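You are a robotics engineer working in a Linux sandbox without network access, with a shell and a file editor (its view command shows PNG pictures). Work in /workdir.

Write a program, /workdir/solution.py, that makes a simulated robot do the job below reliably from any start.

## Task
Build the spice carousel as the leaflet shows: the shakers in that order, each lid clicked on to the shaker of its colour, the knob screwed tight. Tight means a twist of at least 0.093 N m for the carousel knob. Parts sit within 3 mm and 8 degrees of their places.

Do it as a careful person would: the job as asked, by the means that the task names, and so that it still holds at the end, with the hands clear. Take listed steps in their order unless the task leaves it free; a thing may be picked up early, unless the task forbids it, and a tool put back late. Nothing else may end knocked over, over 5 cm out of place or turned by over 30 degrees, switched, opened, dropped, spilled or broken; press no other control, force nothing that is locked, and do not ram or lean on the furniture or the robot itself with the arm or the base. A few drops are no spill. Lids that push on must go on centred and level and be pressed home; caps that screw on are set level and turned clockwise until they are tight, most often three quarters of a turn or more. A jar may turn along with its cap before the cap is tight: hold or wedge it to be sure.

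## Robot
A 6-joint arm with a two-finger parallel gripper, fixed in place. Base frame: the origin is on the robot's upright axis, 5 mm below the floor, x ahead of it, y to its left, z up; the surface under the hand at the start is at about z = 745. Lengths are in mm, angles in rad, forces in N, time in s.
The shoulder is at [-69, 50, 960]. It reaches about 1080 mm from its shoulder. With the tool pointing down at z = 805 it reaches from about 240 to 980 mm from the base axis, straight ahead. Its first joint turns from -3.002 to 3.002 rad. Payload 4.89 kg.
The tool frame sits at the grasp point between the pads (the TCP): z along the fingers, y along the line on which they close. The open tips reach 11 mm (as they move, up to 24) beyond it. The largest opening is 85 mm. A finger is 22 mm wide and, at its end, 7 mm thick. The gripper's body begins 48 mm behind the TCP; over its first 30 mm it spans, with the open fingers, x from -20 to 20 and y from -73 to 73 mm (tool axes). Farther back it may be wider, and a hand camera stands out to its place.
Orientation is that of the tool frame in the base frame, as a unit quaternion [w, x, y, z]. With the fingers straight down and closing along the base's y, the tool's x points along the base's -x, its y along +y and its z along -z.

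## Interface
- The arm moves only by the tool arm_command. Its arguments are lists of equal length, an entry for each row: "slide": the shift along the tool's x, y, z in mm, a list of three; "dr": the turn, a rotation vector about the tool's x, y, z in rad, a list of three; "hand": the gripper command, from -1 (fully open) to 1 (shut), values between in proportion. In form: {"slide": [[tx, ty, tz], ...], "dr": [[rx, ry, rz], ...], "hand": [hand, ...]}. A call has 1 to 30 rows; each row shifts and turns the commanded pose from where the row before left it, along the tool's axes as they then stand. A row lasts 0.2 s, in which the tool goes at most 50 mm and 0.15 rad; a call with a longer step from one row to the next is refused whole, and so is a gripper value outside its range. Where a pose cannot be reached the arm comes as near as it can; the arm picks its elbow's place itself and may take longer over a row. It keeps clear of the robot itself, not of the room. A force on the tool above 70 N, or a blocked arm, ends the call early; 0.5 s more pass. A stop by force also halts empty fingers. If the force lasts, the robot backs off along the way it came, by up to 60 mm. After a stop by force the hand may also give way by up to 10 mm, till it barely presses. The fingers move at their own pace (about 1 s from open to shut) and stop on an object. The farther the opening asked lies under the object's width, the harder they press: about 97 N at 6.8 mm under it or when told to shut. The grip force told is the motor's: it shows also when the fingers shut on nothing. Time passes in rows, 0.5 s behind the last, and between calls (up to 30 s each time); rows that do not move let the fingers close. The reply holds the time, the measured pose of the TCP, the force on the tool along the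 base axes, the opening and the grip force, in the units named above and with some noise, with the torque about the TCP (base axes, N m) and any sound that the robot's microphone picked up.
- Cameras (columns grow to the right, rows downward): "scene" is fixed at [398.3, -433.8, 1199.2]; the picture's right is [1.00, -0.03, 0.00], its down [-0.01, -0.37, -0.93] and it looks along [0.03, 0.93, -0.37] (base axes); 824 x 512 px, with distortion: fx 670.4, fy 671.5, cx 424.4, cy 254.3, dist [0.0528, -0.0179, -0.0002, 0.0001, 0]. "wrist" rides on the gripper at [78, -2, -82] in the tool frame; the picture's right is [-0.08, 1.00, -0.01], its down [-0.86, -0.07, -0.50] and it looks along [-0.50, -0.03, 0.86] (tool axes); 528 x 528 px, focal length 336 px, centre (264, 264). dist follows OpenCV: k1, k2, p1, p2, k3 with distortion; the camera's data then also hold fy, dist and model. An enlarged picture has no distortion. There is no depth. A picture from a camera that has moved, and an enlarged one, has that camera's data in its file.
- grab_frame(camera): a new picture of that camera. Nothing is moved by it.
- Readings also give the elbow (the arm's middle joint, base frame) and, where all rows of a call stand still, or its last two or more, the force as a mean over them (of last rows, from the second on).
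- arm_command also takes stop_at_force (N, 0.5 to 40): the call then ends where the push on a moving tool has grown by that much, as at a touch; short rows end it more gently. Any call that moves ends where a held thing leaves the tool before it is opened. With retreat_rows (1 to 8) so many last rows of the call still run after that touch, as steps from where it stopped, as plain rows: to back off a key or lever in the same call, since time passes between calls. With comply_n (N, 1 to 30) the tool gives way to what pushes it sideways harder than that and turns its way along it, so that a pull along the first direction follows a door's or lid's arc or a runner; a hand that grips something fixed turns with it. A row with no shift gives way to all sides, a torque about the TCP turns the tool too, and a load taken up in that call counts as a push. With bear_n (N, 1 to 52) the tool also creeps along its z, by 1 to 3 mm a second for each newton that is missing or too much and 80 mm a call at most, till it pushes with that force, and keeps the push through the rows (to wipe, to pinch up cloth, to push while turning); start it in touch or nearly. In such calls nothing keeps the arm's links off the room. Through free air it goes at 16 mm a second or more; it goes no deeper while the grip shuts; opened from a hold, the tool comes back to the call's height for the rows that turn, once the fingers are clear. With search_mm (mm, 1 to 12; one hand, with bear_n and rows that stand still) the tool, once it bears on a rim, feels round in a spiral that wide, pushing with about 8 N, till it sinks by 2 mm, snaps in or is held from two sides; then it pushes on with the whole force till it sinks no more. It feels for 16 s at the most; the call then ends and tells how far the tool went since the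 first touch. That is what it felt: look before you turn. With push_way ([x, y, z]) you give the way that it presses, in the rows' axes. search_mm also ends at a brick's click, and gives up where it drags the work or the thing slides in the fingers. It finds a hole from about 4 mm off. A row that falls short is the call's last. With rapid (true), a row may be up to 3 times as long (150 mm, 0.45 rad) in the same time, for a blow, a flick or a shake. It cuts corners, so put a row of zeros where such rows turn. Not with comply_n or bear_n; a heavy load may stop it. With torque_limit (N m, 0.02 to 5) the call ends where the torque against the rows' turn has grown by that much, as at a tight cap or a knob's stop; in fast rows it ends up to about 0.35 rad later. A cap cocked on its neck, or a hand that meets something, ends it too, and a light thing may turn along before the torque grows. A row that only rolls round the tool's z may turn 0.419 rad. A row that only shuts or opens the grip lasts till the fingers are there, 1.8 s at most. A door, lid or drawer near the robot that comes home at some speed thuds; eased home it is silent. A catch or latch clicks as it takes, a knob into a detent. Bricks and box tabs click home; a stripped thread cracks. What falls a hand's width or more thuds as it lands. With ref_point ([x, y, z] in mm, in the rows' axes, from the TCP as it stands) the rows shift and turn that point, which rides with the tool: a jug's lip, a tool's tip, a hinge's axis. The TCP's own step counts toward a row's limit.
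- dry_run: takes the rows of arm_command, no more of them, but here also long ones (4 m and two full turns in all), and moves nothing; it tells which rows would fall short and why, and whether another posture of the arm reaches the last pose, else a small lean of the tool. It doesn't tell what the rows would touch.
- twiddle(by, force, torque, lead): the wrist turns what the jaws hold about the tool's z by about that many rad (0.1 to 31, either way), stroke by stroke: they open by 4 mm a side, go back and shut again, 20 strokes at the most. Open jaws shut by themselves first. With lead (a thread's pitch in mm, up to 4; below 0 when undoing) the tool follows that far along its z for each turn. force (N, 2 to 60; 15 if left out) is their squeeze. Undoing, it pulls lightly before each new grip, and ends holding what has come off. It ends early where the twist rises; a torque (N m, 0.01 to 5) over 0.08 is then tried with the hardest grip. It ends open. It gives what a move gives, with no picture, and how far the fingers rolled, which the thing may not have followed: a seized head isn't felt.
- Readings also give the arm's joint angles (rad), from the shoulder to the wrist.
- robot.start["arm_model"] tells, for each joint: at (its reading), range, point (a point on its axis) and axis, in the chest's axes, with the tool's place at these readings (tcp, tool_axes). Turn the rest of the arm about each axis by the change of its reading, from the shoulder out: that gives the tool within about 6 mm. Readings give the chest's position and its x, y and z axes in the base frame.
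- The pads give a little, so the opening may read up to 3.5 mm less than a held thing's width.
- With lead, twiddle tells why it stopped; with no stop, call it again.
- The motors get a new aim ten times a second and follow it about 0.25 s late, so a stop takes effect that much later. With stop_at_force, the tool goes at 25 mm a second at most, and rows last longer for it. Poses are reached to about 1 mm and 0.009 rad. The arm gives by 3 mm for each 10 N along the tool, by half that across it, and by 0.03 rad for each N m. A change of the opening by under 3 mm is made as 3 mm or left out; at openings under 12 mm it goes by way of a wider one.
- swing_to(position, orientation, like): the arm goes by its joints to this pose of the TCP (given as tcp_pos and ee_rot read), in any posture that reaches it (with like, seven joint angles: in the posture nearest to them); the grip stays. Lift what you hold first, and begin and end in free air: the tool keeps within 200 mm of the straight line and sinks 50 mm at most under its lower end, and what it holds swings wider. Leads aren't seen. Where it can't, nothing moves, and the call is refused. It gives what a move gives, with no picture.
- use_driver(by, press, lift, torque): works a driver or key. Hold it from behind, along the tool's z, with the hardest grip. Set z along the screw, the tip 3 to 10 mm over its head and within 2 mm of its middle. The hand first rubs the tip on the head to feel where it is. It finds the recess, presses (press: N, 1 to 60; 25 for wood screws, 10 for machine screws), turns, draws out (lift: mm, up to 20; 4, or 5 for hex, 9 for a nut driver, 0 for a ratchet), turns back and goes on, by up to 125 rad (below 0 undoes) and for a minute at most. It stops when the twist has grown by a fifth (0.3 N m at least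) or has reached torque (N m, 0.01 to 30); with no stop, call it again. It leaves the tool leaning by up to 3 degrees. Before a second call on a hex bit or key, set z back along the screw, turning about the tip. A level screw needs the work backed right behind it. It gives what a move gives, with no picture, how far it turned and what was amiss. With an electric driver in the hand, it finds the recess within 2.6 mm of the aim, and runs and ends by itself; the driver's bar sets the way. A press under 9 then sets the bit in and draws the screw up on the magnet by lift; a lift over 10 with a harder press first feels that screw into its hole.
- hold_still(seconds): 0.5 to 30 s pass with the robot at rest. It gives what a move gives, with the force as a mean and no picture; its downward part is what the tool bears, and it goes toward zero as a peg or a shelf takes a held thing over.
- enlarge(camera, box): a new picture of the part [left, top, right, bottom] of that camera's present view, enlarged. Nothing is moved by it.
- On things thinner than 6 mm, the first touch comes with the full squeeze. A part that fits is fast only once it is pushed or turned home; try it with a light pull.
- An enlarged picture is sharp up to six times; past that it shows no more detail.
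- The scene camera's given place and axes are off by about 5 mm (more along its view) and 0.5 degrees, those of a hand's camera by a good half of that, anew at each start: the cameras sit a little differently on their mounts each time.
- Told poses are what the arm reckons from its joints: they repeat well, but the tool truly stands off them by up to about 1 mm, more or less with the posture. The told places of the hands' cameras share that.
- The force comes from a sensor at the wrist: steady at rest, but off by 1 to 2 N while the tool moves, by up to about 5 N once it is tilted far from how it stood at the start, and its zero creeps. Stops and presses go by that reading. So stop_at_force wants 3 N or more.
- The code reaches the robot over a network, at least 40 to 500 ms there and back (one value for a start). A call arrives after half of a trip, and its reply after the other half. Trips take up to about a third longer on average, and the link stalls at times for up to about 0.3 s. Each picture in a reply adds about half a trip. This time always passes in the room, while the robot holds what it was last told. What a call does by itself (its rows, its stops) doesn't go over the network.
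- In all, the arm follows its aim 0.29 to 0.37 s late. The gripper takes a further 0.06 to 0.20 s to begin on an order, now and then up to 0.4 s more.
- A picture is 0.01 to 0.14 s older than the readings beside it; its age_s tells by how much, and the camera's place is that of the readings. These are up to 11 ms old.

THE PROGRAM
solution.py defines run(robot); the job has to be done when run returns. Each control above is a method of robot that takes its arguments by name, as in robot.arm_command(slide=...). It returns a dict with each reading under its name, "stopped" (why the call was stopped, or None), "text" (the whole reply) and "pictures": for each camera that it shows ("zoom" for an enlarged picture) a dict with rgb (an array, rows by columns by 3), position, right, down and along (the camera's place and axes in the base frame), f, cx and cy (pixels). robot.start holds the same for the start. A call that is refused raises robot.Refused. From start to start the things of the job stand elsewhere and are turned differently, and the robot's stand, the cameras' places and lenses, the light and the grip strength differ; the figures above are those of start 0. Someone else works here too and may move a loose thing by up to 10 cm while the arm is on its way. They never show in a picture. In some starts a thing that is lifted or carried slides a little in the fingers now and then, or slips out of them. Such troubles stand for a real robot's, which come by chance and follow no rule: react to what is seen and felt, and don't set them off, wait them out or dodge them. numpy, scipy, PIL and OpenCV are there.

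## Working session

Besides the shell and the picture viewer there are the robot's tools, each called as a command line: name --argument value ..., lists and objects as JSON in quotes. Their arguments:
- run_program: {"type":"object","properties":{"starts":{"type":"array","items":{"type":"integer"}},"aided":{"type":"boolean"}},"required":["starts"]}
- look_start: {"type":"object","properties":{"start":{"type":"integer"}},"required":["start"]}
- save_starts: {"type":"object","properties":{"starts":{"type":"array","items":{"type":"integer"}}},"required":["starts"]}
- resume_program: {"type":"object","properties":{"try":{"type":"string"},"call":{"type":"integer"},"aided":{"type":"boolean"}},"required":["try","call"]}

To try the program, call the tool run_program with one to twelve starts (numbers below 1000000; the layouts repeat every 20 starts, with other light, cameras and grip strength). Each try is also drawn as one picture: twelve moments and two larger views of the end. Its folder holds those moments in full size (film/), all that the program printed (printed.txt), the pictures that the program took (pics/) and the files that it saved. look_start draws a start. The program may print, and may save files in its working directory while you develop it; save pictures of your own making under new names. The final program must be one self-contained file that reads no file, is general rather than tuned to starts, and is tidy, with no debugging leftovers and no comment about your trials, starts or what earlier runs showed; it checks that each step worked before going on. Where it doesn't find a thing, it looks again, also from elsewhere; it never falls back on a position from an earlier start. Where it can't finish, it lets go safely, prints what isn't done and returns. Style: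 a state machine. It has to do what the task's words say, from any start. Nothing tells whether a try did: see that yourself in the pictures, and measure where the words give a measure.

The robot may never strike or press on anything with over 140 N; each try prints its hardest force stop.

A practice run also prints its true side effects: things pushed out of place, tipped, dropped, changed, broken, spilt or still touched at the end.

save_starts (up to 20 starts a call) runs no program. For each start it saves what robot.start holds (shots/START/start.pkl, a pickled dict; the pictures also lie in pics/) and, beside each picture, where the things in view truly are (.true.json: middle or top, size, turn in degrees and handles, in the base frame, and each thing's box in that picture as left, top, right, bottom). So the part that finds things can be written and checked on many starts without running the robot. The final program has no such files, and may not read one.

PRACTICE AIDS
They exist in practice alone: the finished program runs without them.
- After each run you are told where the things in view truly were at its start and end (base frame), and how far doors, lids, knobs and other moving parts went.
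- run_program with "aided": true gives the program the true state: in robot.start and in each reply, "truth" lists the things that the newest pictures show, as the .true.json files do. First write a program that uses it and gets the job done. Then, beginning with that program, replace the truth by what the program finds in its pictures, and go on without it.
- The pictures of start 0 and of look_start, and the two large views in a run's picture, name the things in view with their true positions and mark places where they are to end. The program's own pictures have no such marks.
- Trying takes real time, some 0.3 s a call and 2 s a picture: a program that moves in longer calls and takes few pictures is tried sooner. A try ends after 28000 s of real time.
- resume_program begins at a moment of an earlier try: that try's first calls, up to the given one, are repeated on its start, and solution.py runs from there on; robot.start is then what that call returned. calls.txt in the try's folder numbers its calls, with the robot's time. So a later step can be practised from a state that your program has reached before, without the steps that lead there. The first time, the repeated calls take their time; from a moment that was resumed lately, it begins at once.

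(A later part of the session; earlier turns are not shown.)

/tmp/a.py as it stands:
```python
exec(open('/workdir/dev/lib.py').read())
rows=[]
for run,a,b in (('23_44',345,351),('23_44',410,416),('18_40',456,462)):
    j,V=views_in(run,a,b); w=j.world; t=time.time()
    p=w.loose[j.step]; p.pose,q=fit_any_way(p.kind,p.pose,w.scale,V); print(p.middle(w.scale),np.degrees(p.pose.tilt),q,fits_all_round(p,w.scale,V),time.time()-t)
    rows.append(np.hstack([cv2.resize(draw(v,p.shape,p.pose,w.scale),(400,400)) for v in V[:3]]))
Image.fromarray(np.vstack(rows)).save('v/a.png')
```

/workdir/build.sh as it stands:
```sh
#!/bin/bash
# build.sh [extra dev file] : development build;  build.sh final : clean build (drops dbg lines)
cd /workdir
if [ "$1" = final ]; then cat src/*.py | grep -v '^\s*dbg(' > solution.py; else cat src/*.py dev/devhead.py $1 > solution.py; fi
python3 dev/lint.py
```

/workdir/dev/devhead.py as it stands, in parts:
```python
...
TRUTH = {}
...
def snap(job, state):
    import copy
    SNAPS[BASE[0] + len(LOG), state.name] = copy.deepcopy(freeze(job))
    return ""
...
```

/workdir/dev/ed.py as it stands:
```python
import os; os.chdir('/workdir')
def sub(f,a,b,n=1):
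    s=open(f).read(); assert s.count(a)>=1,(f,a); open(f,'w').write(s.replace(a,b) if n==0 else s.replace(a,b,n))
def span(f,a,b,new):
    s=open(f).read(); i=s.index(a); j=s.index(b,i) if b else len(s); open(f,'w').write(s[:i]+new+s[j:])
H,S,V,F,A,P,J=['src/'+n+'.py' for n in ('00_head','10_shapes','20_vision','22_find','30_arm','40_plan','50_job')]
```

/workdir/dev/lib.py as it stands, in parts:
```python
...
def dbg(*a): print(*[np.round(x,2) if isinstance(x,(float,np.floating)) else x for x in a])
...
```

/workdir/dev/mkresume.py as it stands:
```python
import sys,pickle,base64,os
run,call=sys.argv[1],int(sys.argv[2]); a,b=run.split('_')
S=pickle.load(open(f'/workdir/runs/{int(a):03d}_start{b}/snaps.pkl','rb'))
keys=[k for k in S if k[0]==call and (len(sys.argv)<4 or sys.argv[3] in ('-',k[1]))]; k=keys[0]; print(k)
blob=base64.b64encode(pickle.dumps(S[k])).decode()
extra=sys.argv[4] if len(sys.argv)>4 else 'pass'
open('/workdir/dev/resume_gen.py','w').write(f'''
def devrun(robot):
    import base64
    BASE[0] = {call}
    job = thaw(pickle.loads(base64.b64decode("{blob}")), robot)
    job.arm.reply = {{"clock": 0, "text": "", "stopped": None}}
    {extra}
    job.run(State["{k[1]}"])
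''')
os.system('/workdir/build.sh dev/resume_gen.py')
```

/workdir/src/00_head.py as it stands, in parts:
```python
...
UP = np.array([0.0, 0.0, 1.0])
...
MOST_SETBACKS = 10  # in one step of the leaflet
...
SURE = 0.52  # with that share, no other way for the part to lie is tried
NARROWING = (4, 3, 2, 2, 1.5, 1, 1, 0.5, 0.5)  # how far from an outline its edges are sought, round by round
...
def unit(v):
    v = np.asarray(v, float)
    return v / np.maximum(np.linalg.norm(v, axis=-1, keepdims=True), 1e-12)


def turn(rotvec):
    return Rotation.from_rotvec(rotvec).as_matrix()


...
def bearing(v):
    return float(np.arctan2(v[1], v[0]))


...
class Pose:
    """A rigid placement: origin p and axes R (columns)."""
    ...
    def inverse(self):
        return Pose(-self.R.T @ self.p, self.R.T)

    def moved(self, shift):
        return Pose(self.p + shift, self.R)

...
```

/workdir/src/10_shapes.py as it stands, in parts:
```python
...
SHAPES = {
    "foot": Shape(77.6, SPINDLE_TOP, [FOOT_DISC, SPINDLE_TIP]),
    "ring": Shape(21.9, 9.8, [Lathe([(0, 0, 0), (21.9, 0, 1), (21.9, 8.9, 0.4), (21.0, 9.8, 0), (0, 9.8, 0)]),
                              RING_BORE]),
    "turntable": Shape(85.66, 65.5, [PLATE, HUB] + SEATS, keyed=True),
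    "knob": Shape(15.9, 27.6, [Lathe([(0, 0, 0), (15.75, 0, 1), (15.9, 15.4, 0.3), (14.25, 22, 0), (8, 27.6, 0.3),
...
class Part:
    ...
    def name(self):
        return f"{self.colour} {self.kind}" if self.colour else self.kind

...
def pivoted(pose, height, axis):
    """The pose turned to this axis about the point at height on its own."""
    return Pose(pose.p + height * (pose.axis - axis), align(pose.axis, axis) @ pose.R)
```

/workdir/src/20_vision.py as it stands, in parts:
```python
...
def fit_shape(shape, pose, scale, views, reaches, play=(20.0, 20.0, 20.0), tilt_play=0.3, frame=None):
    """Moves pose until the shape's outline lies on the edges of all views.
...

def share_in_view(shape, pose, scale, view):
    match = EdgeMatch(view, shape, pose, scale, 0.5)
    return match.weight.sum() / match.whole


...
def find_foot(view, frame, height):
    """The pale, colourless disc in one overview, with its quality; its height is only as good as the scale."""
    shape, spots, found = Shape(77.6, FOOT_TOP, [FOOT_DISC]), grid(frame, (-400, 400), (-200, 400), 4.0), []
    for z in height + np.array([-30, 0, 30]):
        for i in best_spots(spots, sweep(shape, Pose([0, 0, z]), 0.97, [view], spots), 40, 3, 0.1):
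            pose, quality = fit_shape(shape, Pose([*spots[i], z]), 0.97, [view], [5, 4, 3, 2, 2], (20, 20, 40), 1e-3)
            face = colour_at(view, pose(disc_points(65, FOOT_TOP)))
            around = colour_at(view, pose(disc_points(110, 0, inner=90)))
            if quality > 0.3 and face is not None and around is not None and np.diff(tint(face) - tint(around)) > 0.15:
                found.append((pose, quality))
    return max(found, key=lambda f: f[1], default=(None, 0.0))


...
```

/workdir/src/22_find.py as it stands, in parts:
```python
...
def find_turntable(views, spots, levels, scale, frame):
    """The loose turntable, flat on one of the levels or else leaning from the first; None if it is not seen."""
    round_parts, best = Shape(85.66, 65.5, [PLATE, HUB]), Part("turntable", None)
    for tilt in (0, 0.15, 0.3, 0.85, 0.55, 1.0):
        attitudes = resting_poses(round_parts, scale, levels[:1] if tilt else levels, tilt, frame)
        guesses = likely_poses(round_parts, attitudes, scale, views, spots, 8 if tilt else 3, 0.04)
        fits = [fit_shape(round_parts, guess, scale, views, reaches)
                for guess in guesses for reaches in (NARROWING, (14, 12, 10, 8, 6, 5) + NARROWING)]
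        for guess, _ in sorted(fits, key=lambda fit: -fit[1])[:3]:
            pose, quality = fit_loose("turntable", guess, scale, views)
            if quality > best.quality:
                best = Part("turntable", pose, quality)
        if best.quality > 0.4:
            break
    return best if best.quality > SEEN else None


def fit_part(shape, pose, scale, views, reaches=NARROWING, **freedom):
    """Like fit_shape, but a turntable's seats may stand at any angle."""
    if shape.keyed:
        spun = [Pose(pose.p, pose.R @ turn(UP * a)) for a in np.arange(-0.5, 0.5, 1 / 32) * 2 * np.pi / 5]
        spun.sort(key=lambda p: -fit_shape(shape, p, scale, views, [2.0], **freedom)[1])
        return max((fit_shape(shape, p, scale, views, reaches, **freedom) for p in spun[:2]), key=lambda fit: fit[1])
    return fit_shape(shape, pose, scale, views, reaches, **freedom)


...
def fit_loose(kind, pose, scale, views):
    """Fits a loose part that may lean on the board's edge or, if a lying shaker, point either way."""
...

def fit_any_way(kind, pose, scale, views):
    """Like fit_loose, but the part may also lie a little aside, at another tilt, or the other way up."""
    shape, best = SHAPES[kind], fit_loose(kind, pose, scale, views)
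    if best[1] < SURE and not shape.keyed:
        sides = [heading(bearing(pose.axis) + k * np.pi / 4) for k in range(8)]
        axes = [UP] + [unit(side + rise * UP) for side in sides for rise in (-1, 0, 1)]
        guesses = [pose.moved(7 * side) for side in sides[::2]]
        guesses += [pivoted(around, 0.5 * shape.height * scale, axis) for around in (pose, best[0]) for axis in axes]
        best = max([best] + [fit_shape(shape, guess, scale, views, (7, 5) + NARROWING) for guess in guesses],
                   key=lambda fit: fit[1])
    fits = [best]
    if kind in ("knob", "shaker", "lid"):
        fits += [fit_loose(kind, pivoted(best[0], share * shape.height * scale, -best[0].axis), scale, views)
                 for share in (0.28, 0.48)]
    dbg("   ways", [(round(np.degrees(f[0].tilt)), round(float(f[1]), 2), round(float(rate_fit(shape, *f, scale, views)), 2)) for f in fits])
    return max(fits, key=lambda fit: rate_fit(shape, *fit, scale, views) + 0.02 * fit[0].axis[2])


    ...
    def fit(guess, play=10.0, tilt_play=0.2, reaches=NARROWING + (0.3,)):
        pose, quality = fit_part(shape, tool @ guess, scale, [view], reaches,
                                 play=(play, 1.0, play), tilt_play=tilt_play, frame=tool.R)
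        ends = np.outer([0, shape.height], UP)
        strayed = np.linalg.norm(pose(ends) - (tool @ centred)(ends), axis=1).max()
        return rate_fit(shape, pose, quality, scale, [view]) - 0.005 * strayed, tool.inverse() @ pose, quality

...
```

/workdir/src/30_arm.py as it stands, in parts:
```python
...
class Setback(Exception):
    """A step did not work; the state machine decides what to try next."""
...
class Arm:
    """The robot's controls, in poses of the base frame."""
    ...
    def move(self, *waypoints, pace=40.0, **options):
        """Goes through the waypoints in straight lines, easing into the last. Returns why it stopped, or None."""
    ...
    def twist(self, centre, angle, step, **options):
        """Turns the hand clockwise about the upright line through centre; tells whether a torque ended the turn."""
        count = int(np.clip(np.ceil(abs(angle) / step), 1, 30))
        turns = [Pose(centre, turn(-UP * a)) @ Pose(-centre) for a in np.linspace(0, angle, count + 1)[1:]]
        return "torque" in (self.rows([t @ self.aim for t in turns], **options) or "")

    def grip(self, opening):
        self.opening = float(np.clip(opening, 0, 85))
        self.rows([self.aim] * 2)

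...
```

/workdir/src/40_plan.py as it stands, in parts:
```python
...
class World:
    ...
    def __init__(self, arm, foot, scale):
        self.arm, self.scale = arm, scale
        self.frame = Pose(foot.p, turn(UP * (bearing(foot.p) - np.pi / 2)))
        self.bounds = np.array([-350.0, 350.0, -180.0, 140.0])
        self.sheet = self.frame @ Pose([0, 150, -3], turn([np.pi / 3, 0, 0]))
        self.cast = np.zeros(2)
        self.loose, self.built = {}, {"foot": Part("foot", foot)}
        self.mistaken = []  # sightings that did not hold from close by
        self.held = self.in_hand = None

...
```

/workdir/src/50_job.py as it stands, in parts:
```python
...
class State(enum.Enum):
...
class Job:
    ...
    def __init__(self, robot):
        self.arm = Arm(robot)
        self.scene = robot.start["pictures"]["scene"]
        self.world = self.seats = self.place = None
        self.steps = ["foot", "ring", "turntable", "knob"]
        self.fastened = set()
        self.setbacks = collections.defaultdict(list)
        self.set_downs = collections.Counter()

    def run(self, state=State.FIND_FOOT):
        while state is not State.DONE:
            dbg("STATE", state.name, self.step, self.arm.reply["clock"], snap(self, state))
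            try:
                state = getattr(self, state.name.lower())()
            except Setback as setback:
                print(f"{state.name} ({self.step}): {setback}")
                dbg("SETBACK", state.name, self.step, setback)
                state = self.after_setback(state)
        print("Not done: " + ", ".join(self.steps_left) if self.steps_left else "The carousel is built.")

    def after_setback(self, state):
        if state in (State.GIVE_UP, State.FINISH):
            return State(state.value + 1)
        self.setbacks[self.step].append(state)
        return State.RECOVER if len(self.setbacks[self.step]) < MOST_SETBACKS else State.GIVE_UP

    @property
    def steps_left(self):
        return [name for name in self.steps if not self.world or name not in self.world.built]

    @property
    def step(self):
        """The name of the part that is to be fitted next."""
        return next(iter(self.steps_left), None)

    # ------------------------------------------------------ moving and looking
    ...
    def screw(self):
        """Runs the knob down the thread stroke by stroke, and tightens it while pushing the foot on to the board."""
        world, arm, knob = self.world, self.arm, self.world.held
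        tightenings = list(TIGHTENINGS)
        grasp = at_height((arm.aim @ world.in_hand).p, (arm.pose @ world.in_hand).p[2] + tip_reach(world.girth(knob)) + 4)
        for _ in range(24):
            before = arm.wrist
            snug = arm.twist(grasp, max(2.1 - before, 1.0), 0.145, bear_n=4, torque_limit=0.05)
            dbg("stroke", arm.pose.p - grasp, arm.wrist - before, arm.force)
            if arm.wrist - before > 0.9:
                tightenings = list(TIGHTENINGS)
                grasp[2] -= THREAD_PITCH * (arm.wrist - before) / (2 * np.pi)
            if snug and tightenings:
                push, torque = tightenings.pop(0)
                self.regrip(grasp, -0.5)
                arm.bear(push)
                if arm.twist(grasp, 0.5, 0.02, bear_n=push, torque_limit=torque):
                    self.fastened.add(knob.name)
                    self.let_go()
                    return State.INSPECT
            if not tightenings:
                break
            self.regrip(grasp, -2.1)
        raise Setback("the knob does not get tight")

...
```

```bash
cd /workdir && cat > /tmp/e.py <<'E'
exec(open('/workdir/dev/ed.py').read())
span(F,'def fit_any_way','    fits = [best]','''def fit_by_trial(shape, pose, scale, views):
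    """Fits a shape that is somewhere near pose, in any attitude, from guesses scattered round the best fit so far."""
    rng, best = np.random.default_rng(0), (pose, 0.0)
    for attempt in range(400):
        around = best[0] if attempt % 3 else pose
        axis = unit(around.axis + rng.choice([0.05, 0.5, 5, 5]) * rng.normal(size=3))
        guess = pivoted(around, 0.5 * shape.height * scale, axis).moved(4 * rng.normal(size=3))
        best = max(best, fit_shape(shape, guess, scale, views, (5, 4, 4, 3) + NARROWING, tilt_play=1.0), key=quality_of)
        if best[1] > 0.6 or (attempt > 30 and best[1] < 0.3):
            break
    return best


def fit_any_way(kind, pose, scale, views):
    """Like fit_loose, but the part may also lie a little aside, at another tilt, or the other way up."""
    shape, best = SHAPES[kind], fit_loose(kind, pose, scale, views)
    if best[1] < SURE and not shape.keyed:
        best = max(best, fit_by_trial(shape, pose, scale, views), key=quality_of)
''')
sub(V,'def share_in_view','''def quality_of(fit):
    return fit[1]


def share_in_view''')
for f in (V,F):
    s=open(f).read().replace('key=lambda fit: fit[1])','key=quality_of)').replace('key=lambda f: f[1],','key=quality_of,').replace('key=lambda fit: -fit[1])','key=quality_of, reverse=True)'); open(f,'w').write(s)
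E
python3 /tmp/e.py; python3 /tmp/a.py
cat > dev/x3.py <<'E'

class Dev(Job):
    todo = collections.Counter()
    def lower(self):
        world, arm = self.world, self.arm
        if Dev.todo[self.step] > 0:
            Dev.todo[self.step] -= 1
            if self.step in ("ring", "turntable"):
                arm.move(arm.aim.moved(-20 * UP), pace=5.0)
            arm.grip(world.held_girth + 6)
            arm.move(arm.aim.moved(45 * UP))
            arm.grip(world.held_girth - 9)
            dbg("DROP", self.step)
            raise Setback("emulated slip")
        return super().lower()
    def survey(self):
        try:
            return super().survey()
        finally:
            n = self.step.split()
            dbg("TRUTH", self.step, [(self.world.frame.inverse()(t["centre"]).round(), t["centre"], t["tilt"]) for k, t in TRUTH.items() if k.endswith(n[-1]) and (len(n) == 1 or k.startswith(n[0]))])

def devrun(robot):
    job = Dev(robot)
    Dev.todo.update(["ring", "turntable", "knob", "green shaker", "blue shaker", "red lid", "black lid"])
    job.run()
E
./build.sh dev/x3.py
```

```text
   ways [(88, 0.67, 0.67), (95, 0.57, 0.57), (69, 0.36, 0.36)]
[638.31  -9.64 798.08] 87.51007253306959 0.665295545466741 True 14.538211107254028
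   ways [(89, 0.65, 0.65), (98, 0.55, 0.55), (69, 0.36, 0.36)]
[638.28  -9.45 798.16] 89.47251095602803 0.6494396680839059 True 6.71286416053772
   ways [(90, 0.67, 0.67), (84, 0.33, 0.31), (90, 0.44, 0.42)]
[511.57 240.33 775.  ] 90.12749571966847 0.6711527183486428 True 3.097442626953125
```

run_program --starts '[33,41,49]' --aided true

```text
start 33: the program ran to its end; ended at 1577 s after 927 calls; force stops 0; side effects: none; picture: runs/024_start33/film.png
truly, at the start (base frame, mm): bearing ring middle [236.0, 532.0, 756.0], turned -166.0 degrees; spice turntable middle [323.0, 719.0, 787.0], turned 24.0 degrees; red paprika shaker middle [574.0, 214.0, 767.0], turned -33.0 degrees; green marjoram shaker middle [784.0, 471.0, 788.0], turned 54.0 degrees; yellow caraway shaker middle [507.0, 346.0, 788.0], turned -113.0 degrees; black pepper shaker middle [766.0, 403.0, 788.0], turned 62.0 degrees; blue garlic shaker middle [911.0, 457.0, 767.0], turned -101.0 degrees; red shaker lid middle [697.0, 412.0, 762.0], turned 101.0 degrees; green shaker lid middle [531.0, 417.0, 762.0], turned -173.0 degrees; yellow shaker lid middle [417.0, 411.0, 762.0], turned 47.0 degrees; black shaker lid middle [576.0, 381.0, 762.0], turned 32.0 degrees; blue shaker lid middle [580.0, 482.0, 762.0], turned 36.0 degrees; carousel knob middle [369.0, 473.0, 768.0], turned 57.0 degrees; carousel foot middle [500.0, 569.0, 814.0], turned -38.0 degrees; carousel parts board middle [488.0, 553.0, 750.0], turned -38.0 degrees
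truly, at the end (base frame, mm): spice turntable middle [500.0, 570.0, 822.0], turned 36.0 degrees; red paprika shaker middle [466.0, 524.0, 830.0], turned 65.0 degrees; green marjoram shaker middle [532.0, 524.0, 830.0], turned 4.0 degrees; yellow caraway shaker middle [553.0, 587.0, 830.0], turned -96.0 degrees; black pepper shaker middle [500.0, 626.0, 830.0], turned 124.0 degrees; blue garlic shaker middle [446.0, 587.0, 830.0], turned 149.0 degrees; red shaker lid middle [466.0, 524.0, 862.0], turned 119.0 degrees; green shaker lid middle [532.0, 524.0, 862.0], turned -111.0 degrees; yellow shaker lid middle [553.0, 587.0, 862.0], turned 53.0 degrees; black shaker lid middle [500.0, 626.0, 862.0], turned 77.0 degrees; blue shaker lid middle [446.0, 587.0, 862.0], turned -32.0 degrees; carousel knob middle [499.0, 571.0, 874.0], turned -151.0 degrees; carousel foot middle [499.0, 571.0, 814.0], turned -39.0 degrees; carousel parts board middle [488.0, 554.0, 750.0], turned -38.0 degrees; spice carousel leaflet middle [654.0, 765.0, 879.0], turned -38.0 degrees
LOWER (ring): emulated slip
LOWER (turntable): emulated slip
LOWER (knob): emulated slip
LOWER (green shaker): emulated slip
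LOWER (blue shaker): emulated slip
LOWER (red lid): emulated slip
LOWER (black lid): emulated slip
The carousel is built.

start 41: the program ran to its end; ended at 2037 s after 1068 calls; force stops 0; side effects: none; picture: runs/024_start41/film.png
truly, at the start (base frame, mm): bearing ring middle [150.0, 606.0, 747.0], turned 65.0 degrees; spice turntable middle [243.0, 818.0, 777.0], turned 9.0 degrees; red paprika shaker middle [611.0, 400.0, 777.0], turned 137.0 degrees; green marjoram shaker middle [339.0, 400.0, 757.0], turned -32.0 degrees; yellow caraway shaker middle [524.0, 529.0, 777.0], turned -90.0 degrees; black pepper shaker middle [579.0, 601.0, 777.0], turned -48.0 degrees; blue garlic shaker middle [750.0, 433.0, 757.0], turned 55.0 degrees; red shaker lid middle [342.0, 485.0, 753.0], turned 73.0 degrees; green shaker lid middle [721.0, 575.0, 752.0], turned -6.0 degrees; yellow shaker lid middle [396.0, 501.0, 753.0], turned 123.0 degrees; black shaker lid middle [477.0, 420.0, 753.0], turned -103.0 degrees; blue shaker lid middle [559.0, 362.0, 753.0], turned 39.0 degrees; carousel knob middle [242.0, 551.0, 759.0], turned 152.0 degrees
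truly, at the end (base frame, mm): spice turntable middle [412.0, 639.0, 810.0], turned -40.0 degrees; red paprika shaker middle [377.0, 597.0, 818.0], turned 157.0 degrees; green marjoram shaker middle [440.0, 594.0, 818.0], turned 1.0 degrees; yellow caraway shaker middle [463.0, 652.0, 818.0], turned -53.0 degrees; black pepper shaker middle [416.0, 692.0, 818.0], turned 4.0 degrees; blue garlic shaker middle [362.0, 659.0, 818.0], turned -178.0 degrees; red shaker lid middle [377.0, 597.0, 848.0], turned 81.0 degrees; green shaker lid middle [440.0, 594.0, 848.0], turned -57.0 degrees; yellow shaker lid middle [463.0, 652.0, 848.0], turned 123.0 degrees; black shaker lid middle [416.0, 692.0, 848.0], turned -60.0 degrees; blue shaker lid middle [362.0, 659.0, 848.0], turned 44.0 degrees; carousel knob middle [412.0, 640.0, 860.0], turned 29.0 degrees; carousel foot middle [412.0, 640.0, 803.0], turned -39.0 degrees; carousel parts board middle [400.0, 624.0, 741.0], turned -38.0 degrees; spice carousel leaflet middle [567.0, 835.0, 870.0], turned -38.0 degrees
LOWER (ring): emulated slip
LOCATE (ring): the ring is not where it was seen
PICK (turntable): the arm did not get there: stopped in row 6: the held thing left the tool; the commanded pose is now the measured one
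LOWER (turntable): emulated slip
LOWER (knob): emulated slip
LOWER (green shaker): emulated slip
CARRY (yellow shaker): the arm did not get there: stopped in row 4: the held thing left the tool; the commanded pose is now the measured one
SET_DOWN (blue shaker): the arm did not get there: stopped in row 22: the held thing left the tool; the commanded pose is now the measured one
LOWER (blue shaker): emulated slip
LOWER (red lid): emulated slip
LOWER (black lid): emulated slip
The carousel is built.

start 49: the program ran to its end; ended at 1809 s after 902 calls; force stops 0; side effects: none; picture: runs/024_start49/film.png
truly, at the start (base frame, mm): bearing ring middle [527.0, 536.0, 744.0], turned 115.0 degrees; spice turntable middle [248.0, 695.0, 771.0], turned 24.0 degrees; red paprika shaker middle [495.0, 362.0, 771.0], turned 51.0 degrees; green marjoram shaker middle [260.0, 340.0, 751.0], turned -40.0 degrees; yellow caraway shaker middle [484.0, 493.0, 771.0], turned -64.0 degrees; black pepper shaker middle [651.0, 493.0, 771.0], turned 127.0 degrees; blue garlic shaker middle [653.0, 328.0, 763.0], turned -121.0 degrees; red shaker lid middle [142.0, 603.0, 746.0], turned -146.0 degrees; green shaker lid middle [461.0, 254.0, 746.0], turned -58.0 degrees; yellow shaker lid middle [519.0, 225.0, 746.0], turned 47.0 degrees; black shaker lid middle [264.0, 488.0, 746.0], turned -102.0 degrees; blue shaker lid middle [351.0, 331.0, 744.0], turned -176.0 degrees; carousel knob middle [80.0, 635.0, 752.0], turned 40.0 degrees; carousel foot middle [372.0, 558.0, 797.0], turned -40.0 degrees; carousel parts board middle [359.0, 543.0, 735.0], turned -40.0 degrees
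truly, at the end (base frame, mm): spice turntable middle [371.0, 557.0, 805.0], turned 33.0 degrees; red paprika shaker middle [336.0, 514.0, 813.0], turned 68.0 degrees; green marjoram shaker middle [400.0, 511.0, 813.0], turned 121.0 degrees; yellow caraway shaker middle [424.0, 571.0, 813.0], turned -39.0 degrees; black pepper shaker middle [374.0, 612.0, 813.0], turned -180.0 degrees; blue garlic shaker middle [319.0, 576.0, 813.0], turned -165.0 degrees; red shaker lid middle [336.0, 514.0, 844.0], turned -168.0 degrees; green shaker lid middle [400.0, 511.0, 844.0], turned -27.0 degrees; yellow shaker lid middle [424.0, 571.0, 844.0], turned 79.0 degrees; black shaker lid middle [374.0, 612.0, 844.0], turned -94.0 degrees; blue shaker lid middle [319.0, 576.0, 844.0], turned 121.0 degrees; carousel knob middle [370.0, 557.0, 856.0], turned -142.0 degrees; carousel foot middle [370.0, 557.0, 797.0], turned -40.0 degrees; carousel parts board middle [357.0, 542.0, 735.0], turned -40.0 degrees
LOWER (ring): emulated slip
LOCATE (turntable): the turntable is not where it was seen
LOWER (turntable): emulated slip
LOWER (knob): emulated slip
LOWER (green shaker): emulated slip
LOWER (blue shaker): emulated slip
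LOWER (red lid): emulated slip
LOWER (black lid): emulated slip
The carousel is built.
```

```bash
cd /workdir && python3 dev/rep.py 24 | grep -v emulated | cut -c1-230; for r in runs/024_* runs/014_* runs/022_*; do grep -E "torque_limit': 0.(2|15|12)" $r/dbg.txt | sed -e 's/the commanded pose.*one//' | cut -c1-260; done
```

```text
== 024_start33 The carousel is built. | t 1574.1 7] real 2761.16 cpu 847.89 | minq loc 0.62 last 0.52 hold 0.64 track 0.19 sight 0.50 base 0.70 insp 0.55 | snaps 20 20 20 32 20 | strokes 11 setdowns 4
    [57]     arm_command {} heard: thud [503.8, 572.8, 885.5] [-0.8, -0.4, 2.3] [0.11, -0.18, 0.03] 50.0
    [81] map MISSING 1
    [150] ma MISSING 1
    [221] ma MISSING 1
    [417] ma MISSING 1
    [589] ma MISSING 1
    [671] ma MISSING 1
    [825] ma MISSING 1
== 024_start41 The carousel is built. | t 2034.2 ] real 3327.39 cpu 1040.06 | minq loc 0.36 last 0.70 hold 0.68 track 0.20 sight 0.56 base 0.70 insp 0.58 | snaps 32 32 32 20 32 | strokes 12 setdowns 4
    [81] map MISSING 1
    [87] SETBACK LOCATE ring the ring is not where it was seen
    [103] ma MISSING 1
    [142] SETBACK PICK turntable the arm did not get there: stopped in row 6: the held thing left the tool; the commanded pose is now the measured one
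    [208] ma MISSING 1
    [280] ma MISSING 1
    [492] ma MISSING 1
    [538]     arm_command {} heard: thud | stopped in row 4: the held thing left the tool; the commanded pose is now the measured one [473.1, 632.7, 933.1] [0.9, -0.5, -1.4] 
    [538] SETBACK CARRY yellow shaker the arm did not get there: stopped in row 4: the held thing left the tool; the commanded pose is now the measured one
    [639] SETBACK SET_DOWN blue shaker the arm did not get there: stopped in row 22: the held thing left the tool; the commanded pose is now the measured one
    [734] ma MISSING 1
    [814] ma MISSING 1
    [986] ma MISSING 1
== 024_start49 The carousel is built. | t 1805.7 2] real 3132.71 cpu 986.45 | minq loc 0.15 last 0.67 hold 0.58 track 0.23 sight 0.53 base 0.68 insp 0.60 | snaps 20 20 20 20 20 | strokes 9 setdowns 2
    [114] SETBACK LOCATE turntable the turntable is not where it was seen
    [178] ma MISSING 1
    [452] ma MISSING 1
    [586] ma MISSING 1
    [665] ma MISSING 1
    [820] ma MISSING 1
[310]     arm_command {'bear_n': 8, 'torque_limit': 0.2} stopped in row 12: the torque grew by the amount asked;  [499.0, 571.2, 887.3] [-0.3, 1.0, 0.8] [-0.1, -0.04, -0.09] 31.6
[371]     arm_command {'bear_n': 8, 'torque_limit': 0.2} stopped in row 18: the torque grew by the amount asked;  [411.8, 639.3, 874.5] [0.5, 0.5, 0.0] [-0.01, 0.01, -0.1] 30.1
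[328]     arm_command {'bear_n': 8, 'torque_limit': 0.2} stopped in row 23: the torque grew by the amount asked;  [370.9, 557.7, 869.4] [0.7, 0.7, 0.7] [-0.08, 0.09, -0.14] 30.4
[161]     arm_command {'bear_n': 8, 'torque_limit': 0.2} stopped in row 23: the torque grew by the amount asked;  [484.3, 483.6, 872.6] [0.0, 0.4, 1.3] [0.01, -0.02, -0.16] 30.8
[190]     arm_command {'bear_n': 8, 'torque_limit': 0.2} stopped in row 13: the torque grew by the amount asked;  [526.3, 478.4, 879.2] [0.7, -0.3, 0.3] [0.06, 0.09, -0.01] 31.6
[192]     arm_command {'bear_n': 8, 'torque_limit': 0.2} stopped in row 23: the torque grew by the amount asked;  [621.8, 561.1, 872.3] [0.2, 0.7, -0.6] [-0.02, -0.07, -0.08] 30.8
[184]     arm_command {'bear_n': 8, 'torque_limit': 0.2} stopped in row 21: the torque grew by the amount asked;  [846.1, 32.1, 887.0] [-0.6, -0.2, 0.0] [-0.04, -0.19, -0.03] 29.9
[195]     arm_command {'bear_n': 8, 'torque_limit': 0.2} stopped in row 19: the torque grew by the amount asked;  [677.3, 33.9, 883.7] [1.4, 0.3, 0.2] [-0.01, 0.12, -0.07] 29.9
[170]     arm_command {'bear_n': 8, 'torque_limit': 0.2} stopped in row 17: the torque grew by the amount asked;  [558.2, 463.1, 875.2] [0.4, -0.4, 0.5] [0.14, 0.01, -0.06] 31.2
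[204]     arm_command {'bear_n': 8, 'torque_limit': 0.2} stopped in row 15: the torque grew by the amount asked;  [389.6, 593.4, 880.0] [0.2, 1.4, 1.0] [-0.11, 0.01, -0.08] 29.5
[166]     arm_command {'bear_n': 8, 'torque_limit': 0.2} stopped in row 12: the torque grew by the amount asked;  [449.2, 521.1, 879.9] [0.6, 0.8, 0.5] [0.01, -0.02, -0.09] 29.6
[363]     arm_command {'bear_n': 14, 'torque_limit': 0.15} stopped in row 16: the torque grew by the amount asked;  [641.8, -39.4, 882.8] [-0.3, -0.4, 0.2] [0.0, -0.06, 0.02] 30.8
```

View /workdir/runs/024_start41/film.png

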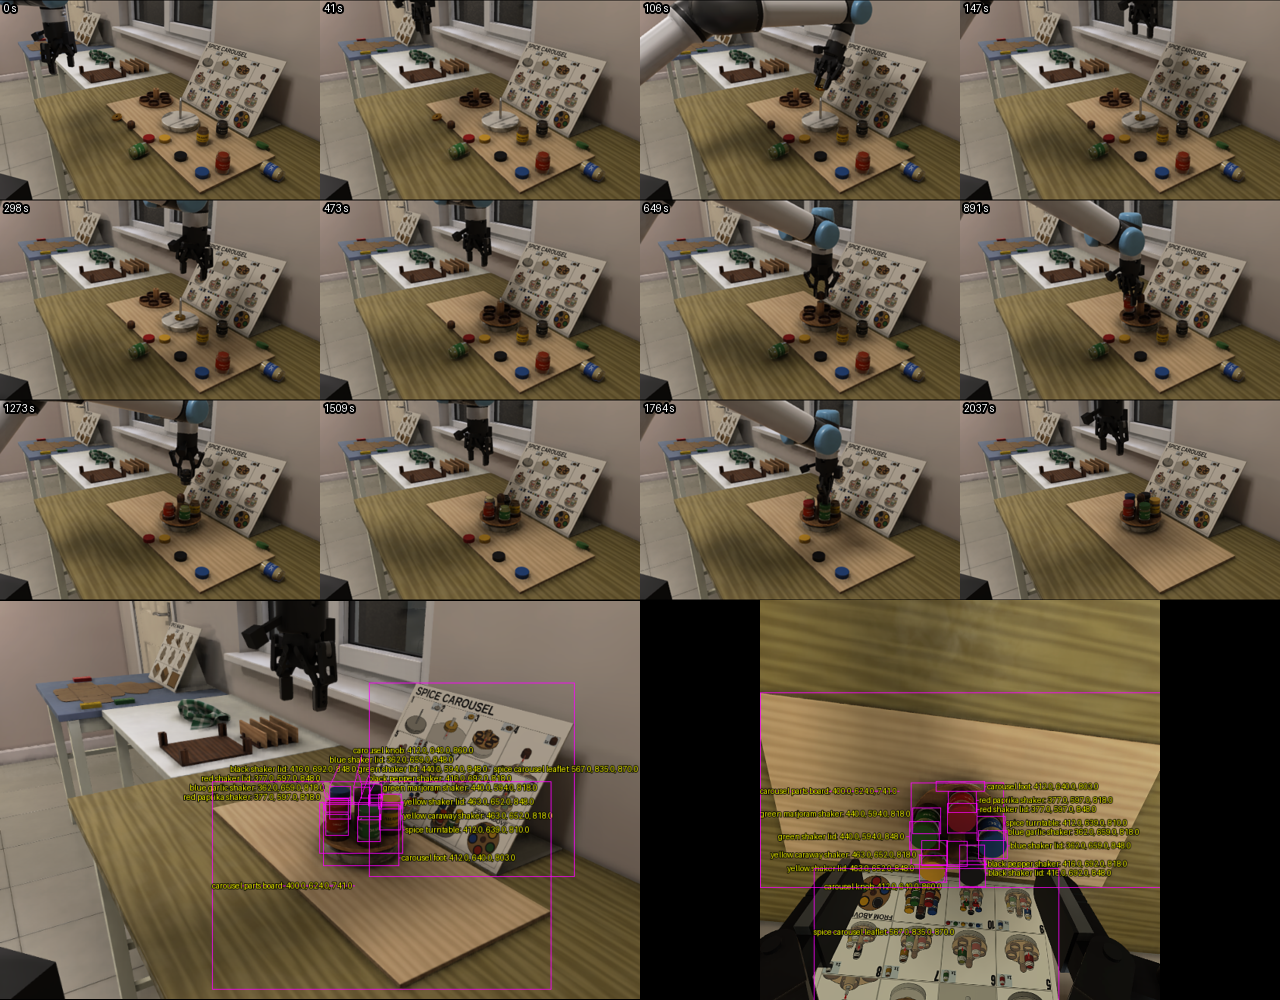

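```bash
cd /workdir && for r in runs/024_* runs/014_* runs/022_* runs/021_start{51,35,34} runs/018_start{26,29,40,45}; do echo -n "$r: "; grep " stroke " $r/dbg.txt | sed -E 's/.*stroke \[[^]]*\] ([-0-9.]+).*/\1/' | tr '\n' ' '; grep -E "torque_limit': 0.(2|15|12)" $r/dbg.txt | sed -E "s/.*torque_limit': ([0-9.]+).*row ([0-9]+).*/| limit \1 row \2/"; done; grep -l crack runs/*/dbg.txt; dev/seg 022_start39 345 372 200 "held kept|STATE"
```

```text
runs/024_start33: 2.27 4.19 4.19 4.2 4.2 4.2 4.2 4.2 4.2 4.19 1.24 | limit 0.2 row 12
runs/024_start41: 2.29 4.19 4.19 4.19 4.2 4.2 4.19 4.19 4.2 4.19 4.2 1.37 | limit 0.2 row 18
runs/024_start49: 2.28 4.19 4.19 4.19 4.21 4.19 4.19 4.19 2.23 | limit 0.2 row 23
runs/014_start23: 2.19 4.2 4.2 4.2 4.2 4.2 4.2 4.2 4.2 0.52 | limit 0.2 row 23
runs/014_start28: 2.27 1.94 4.2 4.22 4.2 4.21 4.2 4.21 0.67 1.17 4.2 1.88 | limit 0.2 row 13
runs/014_start30: 2.18 4.2 2.54 4.2 4.19 4.19 2.92 4.2 4.2 4.19 3.37 | limit 0.2 row 23
runs/014_start34: 2.21 4.2 3.68 4.19 4.19 4.2 4.19 4.2 4.2 2.68 | limit 0.2 row 21
runs/014_start35: 2.31 4.22 4.2 4.2 4.2 4.2 4.2 3.78 | limit 0.2 row 19
runs/014_start36: 2.25 4.2 4.2 4.2 4.2 4.2 4.21 4.19 0.33 | limit 0.2 row 17
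runs/014_start37: 2.29 4.2 4.2 4.21 4.2 4.2 4.2 4.19 4.2 0.07 | limit 0.2 row 15
runs/014_start38: 2.29 4.19 4.19 4.2 4.21 4.2 4.21 4.21 1.09 | limit 0.2 row 12
runs/022_start39: 2.32 4.2 4.2 0.71 4.2 4.2 4.21 4.19 2.58 0.33 | limit 0.15 row 16
runs/021_start51: 2.3 4.2 4.2 4.2 4.2 4.21 4.2 4.2 0.93 | limit 0.2 row 15
runs/021_start35: 2.27 4.19 4.2 4.2 4.2 4.2 4.19 3.5 | limit 0.2 row 14
runs/021_start34: 2.32 4.21 4.21 4.2 4.2 4.19 4.2 4.2 4.2 2.51 | limit 0.2 row 18
runs/018_start26: 2.22 4.2 4.0 4.2 4.2 2.02 4.2 4.2 4.16 | limit 0.2 row 15
runs/018_start29: 2.25 4.22 4.2 4.19 1.51 4.19 4.19 4.2 4.21 0.2 | limit 0.2 row 20
runs/018_start40: 2.23 4.21 4.2 4.21 4.2 4.2 4.2 4.2 1.44 | limit 0.2 row 16
runs/018_start45: 2.24 4.2 4.19 4.19 2.3 4.19 4.2 4.2 3.31 | limit 0.2 row 20
[346]     arm_command {'bear_n': 4, 'torque_limit': 0.05} stopped in row 19: the torque grew by the amount asked; the commanded pose is now the measured one [642.1, -39.7, 883.3] [0.2, -0.5, 0.8] [-0.
[346] stroke [ 0.39 -0.5   0.1 ] 2.58 [ 0.2 -0.5  0.8]
[357]     arm_command {'bear_n': 4, 'torque_limit': 0.05} stopped in row 4: the torque grew by the amount asked; the commanded pose is now the measured one [641.9, -39.4, 882.7] [-0.8, -0.4, 0.7] [-0.
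[357] stroke [ 0.19 -0.2   0.01] 0.33 [-0.8 -0.4  0.7]
[363]     arm_command {'bear_n': 14, 'torque_limit': 0.15} stopped in row 16: the torque grew by the amount asked; the commanded pose is now the measured one [641.8, -39.4, 882.8] [-0.3, -0.4, 0.2] [0
[369] inspect knob [-0.79  0.57 -0.14] 0.3 0.61
```

```bash
cd /workdir && cat > /tmp/e.py <<'E'
exec(open('/workdir/dev/ed.py').read())
span(J,'    def run(self, state=State.FIND_FOOT):','    @property\n    def steps_left','''    def run(self):
        while self.state is not State.DONE:
            dbg("STATE", self.state.name, self.step, self.arm.reply["clock"], snap(self, self.state))
            try:
                self.state = getattr(self, self.state.name.lower())()
            except (Setback, ValueError, cv2.error) as setback:  # the latter two: a fit has gone astray
                print(f"{self.state.name} ({self.step or 'all built'}): {setback}")
                dbg("SETBACK", self.state.name, self.step, repr(setback))
                self.state = self.after_setback()
        print("Not done: " + ", ".join(self.steps_left) if self.steps_left else "The carousel is built.")

    def after_setback(self):
        if self.state is State.GIVE_UP:
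            return State.FINISH
        if self.state is State.FINISH:
            return State.DONE
        self.setbacks[self.step].append(self.state)
        return State.RECOVER if len(self.setbacks[self.step]) < MOST_SETBACKS else State.GIVE_UP

''')
sub(J,'''        self.arm = Arm(robot)
''','''        self.state = State.FIND_FOOT
        self.arm = Arm(robot)
''')
sub(J,'arm.twist(grasp, 0.5, 0.02,','arm.twist(grasp, 0.6, 0.02,')
sub('dev/mkresume.py','job.run(State["{k[1]}"])','job.state = State["{k[1]}"]; job.run()')
sub(P,'''        self.frame = Pose(foot.p, turn(UP * (bearing(foot.p) - np.pi / 2)))
''','''        # Until they are measured, board and leaflet are taken to stand round the foot, to keep clear of them.
        self.frame = Pose(foot.p, turn(UP * (bearing(foot.p) - np.pi / 2)))
''')
sub(P,'self.cast = np.zeros(2)\n','self.cast = np.zeros(2)  # the tint of the light\n')
E
python3 /tmp/e.py; ./build.sh final; cat dev/lint.py; awk 'length>120{print FILENAME":"FNR": "$0}' src/*.py | grep -v "dbg("
```

```text
import ast,builtins,symtable,re
src=open('/workdir/solution.py').read(); ast.parse(src)
top=symtable.symtable(src,'s','exec'); known={s.get_name() for s in top.get_symbols() if s.is_assigned() or s.is_imported() or s.is_namespace()}|set(dir(builtins))
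def walk(t):
    for s in t.get_symbols():
        if s.is_referenced() and (s.is_global() or t is top) and s.get_name() not in known: print('UNDEFINED',s.get_name(),'in',t.get_name())
    for c in t.get_children(): walk(c)
walk(top)
tree=ast.parse(src)
defs={n.name for n in ast.walk(tree) if isinstance(n,(ast.FunctionDef,ast.ClassDef))}|{n.attr for n in ast.walk(tree) if isinstance(n,ast.Attribute) and isinstance(n.ctx,ast.Store)}
for n in ast.walk(tree):
    if isinstance(n,ast.Attribute) and ast.unparse(n.value) in('self','arm','world','self.arm','self.world','part','view') and n.attr not in defs: print('NO ATTR',ast.unparse(n),n.lineno)
for name in sorted(known-set(dir(builtins))|{n.name for n in ast.walk(tree) if isinstance(n,ast.FunctionDef)}):
    if len(re.findall(r'\b'+name+r'\b',src,re.I))<2 and not name.startswith('__') and name!='devrun': print('unused',name)
src/10_shapes.py:81: SPICE_BODY = [Lathe([(0, 2.4, 0), (20.2, 2.4, 0.3), (20.2, 15, 0)]), Lathe([(20.2, 48, 0), (20.2, 52.5, 0), (16.8, 56.5, 0)])]
src/20_vision.py:259:         lines = frame.p + distances[:, None, None] * out + np.linspace(-1, 1, 90)[:, None] * half_length * np.cross(UP, out)
src/22_find.py:150:     guesses = [base.pose.moved([*shifts[i], 0]) for i in best_spots(shifts, sweep(shape, base.pose, scale, views, shifts), 15, 4)]
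src/22_find.py:217:         for pose in likely_poses(shape, resting_poses(shape, scale, levels, tilt, frame), scale, views, spots, 16, 0.14):
src/30_arm.py:149:         self.rows([self.aim @ Pose([0, 0, 0], turn(UP * a)) for a in np.linspace(0, angle, int(abs(angle) / 0.4) + 2)[1:]])
src/40_plan.py:15:         points = np.array(list(itertools.product(*(np.linspace(a, b, int((b - a) / step) + 2) for a, b in zip(low, high)))))
src/40_plan.py:114:         """How much speaks against a sighting: a like part is built in there or was sought there in vain, or it floats."""
src/40_plan.py:116:             return sum(other.kind == part.kind and np.linalg.norm(other.middle(self.scale) - part.middle(self.scale)) < 11
src/40_plan.py:132:             found = find_small_parts(views, spots, levels, self.scale, self.frame, self.cast, [name], self.doubt).values()
src/40_plan.py:140:         paper = [colour_at(view, self.sheet(disc_points(4, 0) + [x, 20, 0])) for view in views for x in (-190, -10, 112)]
src/40_plan.py:146:         spots = spots[(np.linalg.norm(spots - self.centre[:2], axis=1) > 85) & ((np.abs(u - sheet[0]) > 215) | (v < sheet[1]))]
src/40_plan.py:153:         self.loose.update(find_small_parts(views, spots, (self.board, self.board - BOARD_THICKNESS), self.scale, self.frame,
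src/40_plan.py:172:                     gaps.append(np.hypot(np.maximum(out, 0), np.maximum(over, 0)) + np.minimum(np.maximum(out, over), 0))
src/40_plan.py:214:         middle = Pose(halfway, turn(sum(rotvec_of(s) for s in swings) / 2) @ tool_down(bearing(halfway) + np.mean(rolls)))
src/40_plan.py:284:             R = np.column_stack([unit(np.cross(UP, closing)), closing, unit(closing[2] * closing - UP)]) @ turn([0, angle, 0])
src/40_plan.py:371:                 if self.plan_placing(part, in_hand, [place]) and self.best_grasp(lying, self.side_grasps(lying, [0.75])):
src/50_job.py:78:             arm.move_freely(arm.aim.moved(min(height, 10) * UP), world.within_reach(arm.aim.moved(height * UP)), pace=15.0)
src/50_job.py:88:                 if (thing.kind == "shaker" and level_distance(thing.middle(world.scale), subject.middle(world.scale)) > 25
src/50_job.py:285:                  "knob": SPINDLE_TOP - KNOB_SEAT, "shaker": SEAT_RIM - SEAT_FLOOR, "lid": SHAPES["shaker"].height - LID_SEAT}
src/50_job.py:341:         rounds = (([(-270, -50), (-270, -270), (-50, -270), (170, -270), (390, -270), (390, -50), (170, -50), (-50, -50)], 420),
src/50_job.py:464:         grasp = at_height((arm.aim @ world.in_hand).p, (arm.pose @ world.in_hand).p[2] + tip_reach(world.girth(knob)) + 4)
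src/50_job.py:521:         """At the end, and after trouble, looks all shakers and lids over; one that has left its place is loose again."""
```

```bash
cd /workdir && python3 - <<'E'
import glob,re,collections,numpy as np
S=collections.defaultdict(list); C=collections.defaultdict(list); XY=collections.defaultdict(list)
for f in glob.glob('runs/0[12]*/dbg.txt'):
    if int(f.split('/')[1][:3])<14 or f.split('/')[1][:3] in('019','020','023'): continue
    z={}
    for l in open(f):
        m=re.match(r'\[\d+\] inspect ([a-z ]+) \[([^\]]*)\] (\S+) (\S+)',l)
        if not m or float(m[4])<0.4: continue
        n=m[1]; d=np.array(m[2].split(),float); k=n.split()[-1]
        z[n]=d[2]+(z.get('turntable',0) if k=='shaker' else z.get(n.split()[0]+' shaker',0) if k=='lid' else 0)
        S[k].append(d[2]); C[k].append(z[n]); XY[k].append(np.hypot(*d[:2]))
for k in S: print(k,len(S[k]),'rel',np.percentile(S[k],[0,5,50,95,100]).round(1),'nominal',np.percentile(C[k],[0,5,50,95,100]).round(1),'xy',np.percentile(XY[k],[50,95,100]).round(1))
E
```

```text
ring 24 rel [-1.5 -0.6  0.1  1.4  1.7] nominal [-1.5 -0.6  0.1  1.4  1.7] xy [0.7 1.6 4.7]
turntable 21 rel [-0.9 -0.3  0.6  1.1  1.2] nominal [-0.9 -0.3  0.6  1.1  1.2] xy [0.6 0.9 1.7]
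knob 21 rel [-0.5 -0.4  0.5  1.4  1.5] nominal [-0.5 -0.4  0.5  1.4  1.5] xy [0.7 1.5 2.5]
shaker 122 rel [-1.4 -0.6 -0.   1.1  1.9] nominal [-1.6 -1.3  0.3  1.7  2.5] xy [0.8 1.5 2.6]
lid 99 rel [-0.9 -0.6  0.2  1.   1.5] nominal [-1.5 -0.9  0.6  1.7  2. ] xy [1.  1.9 3.2]
```

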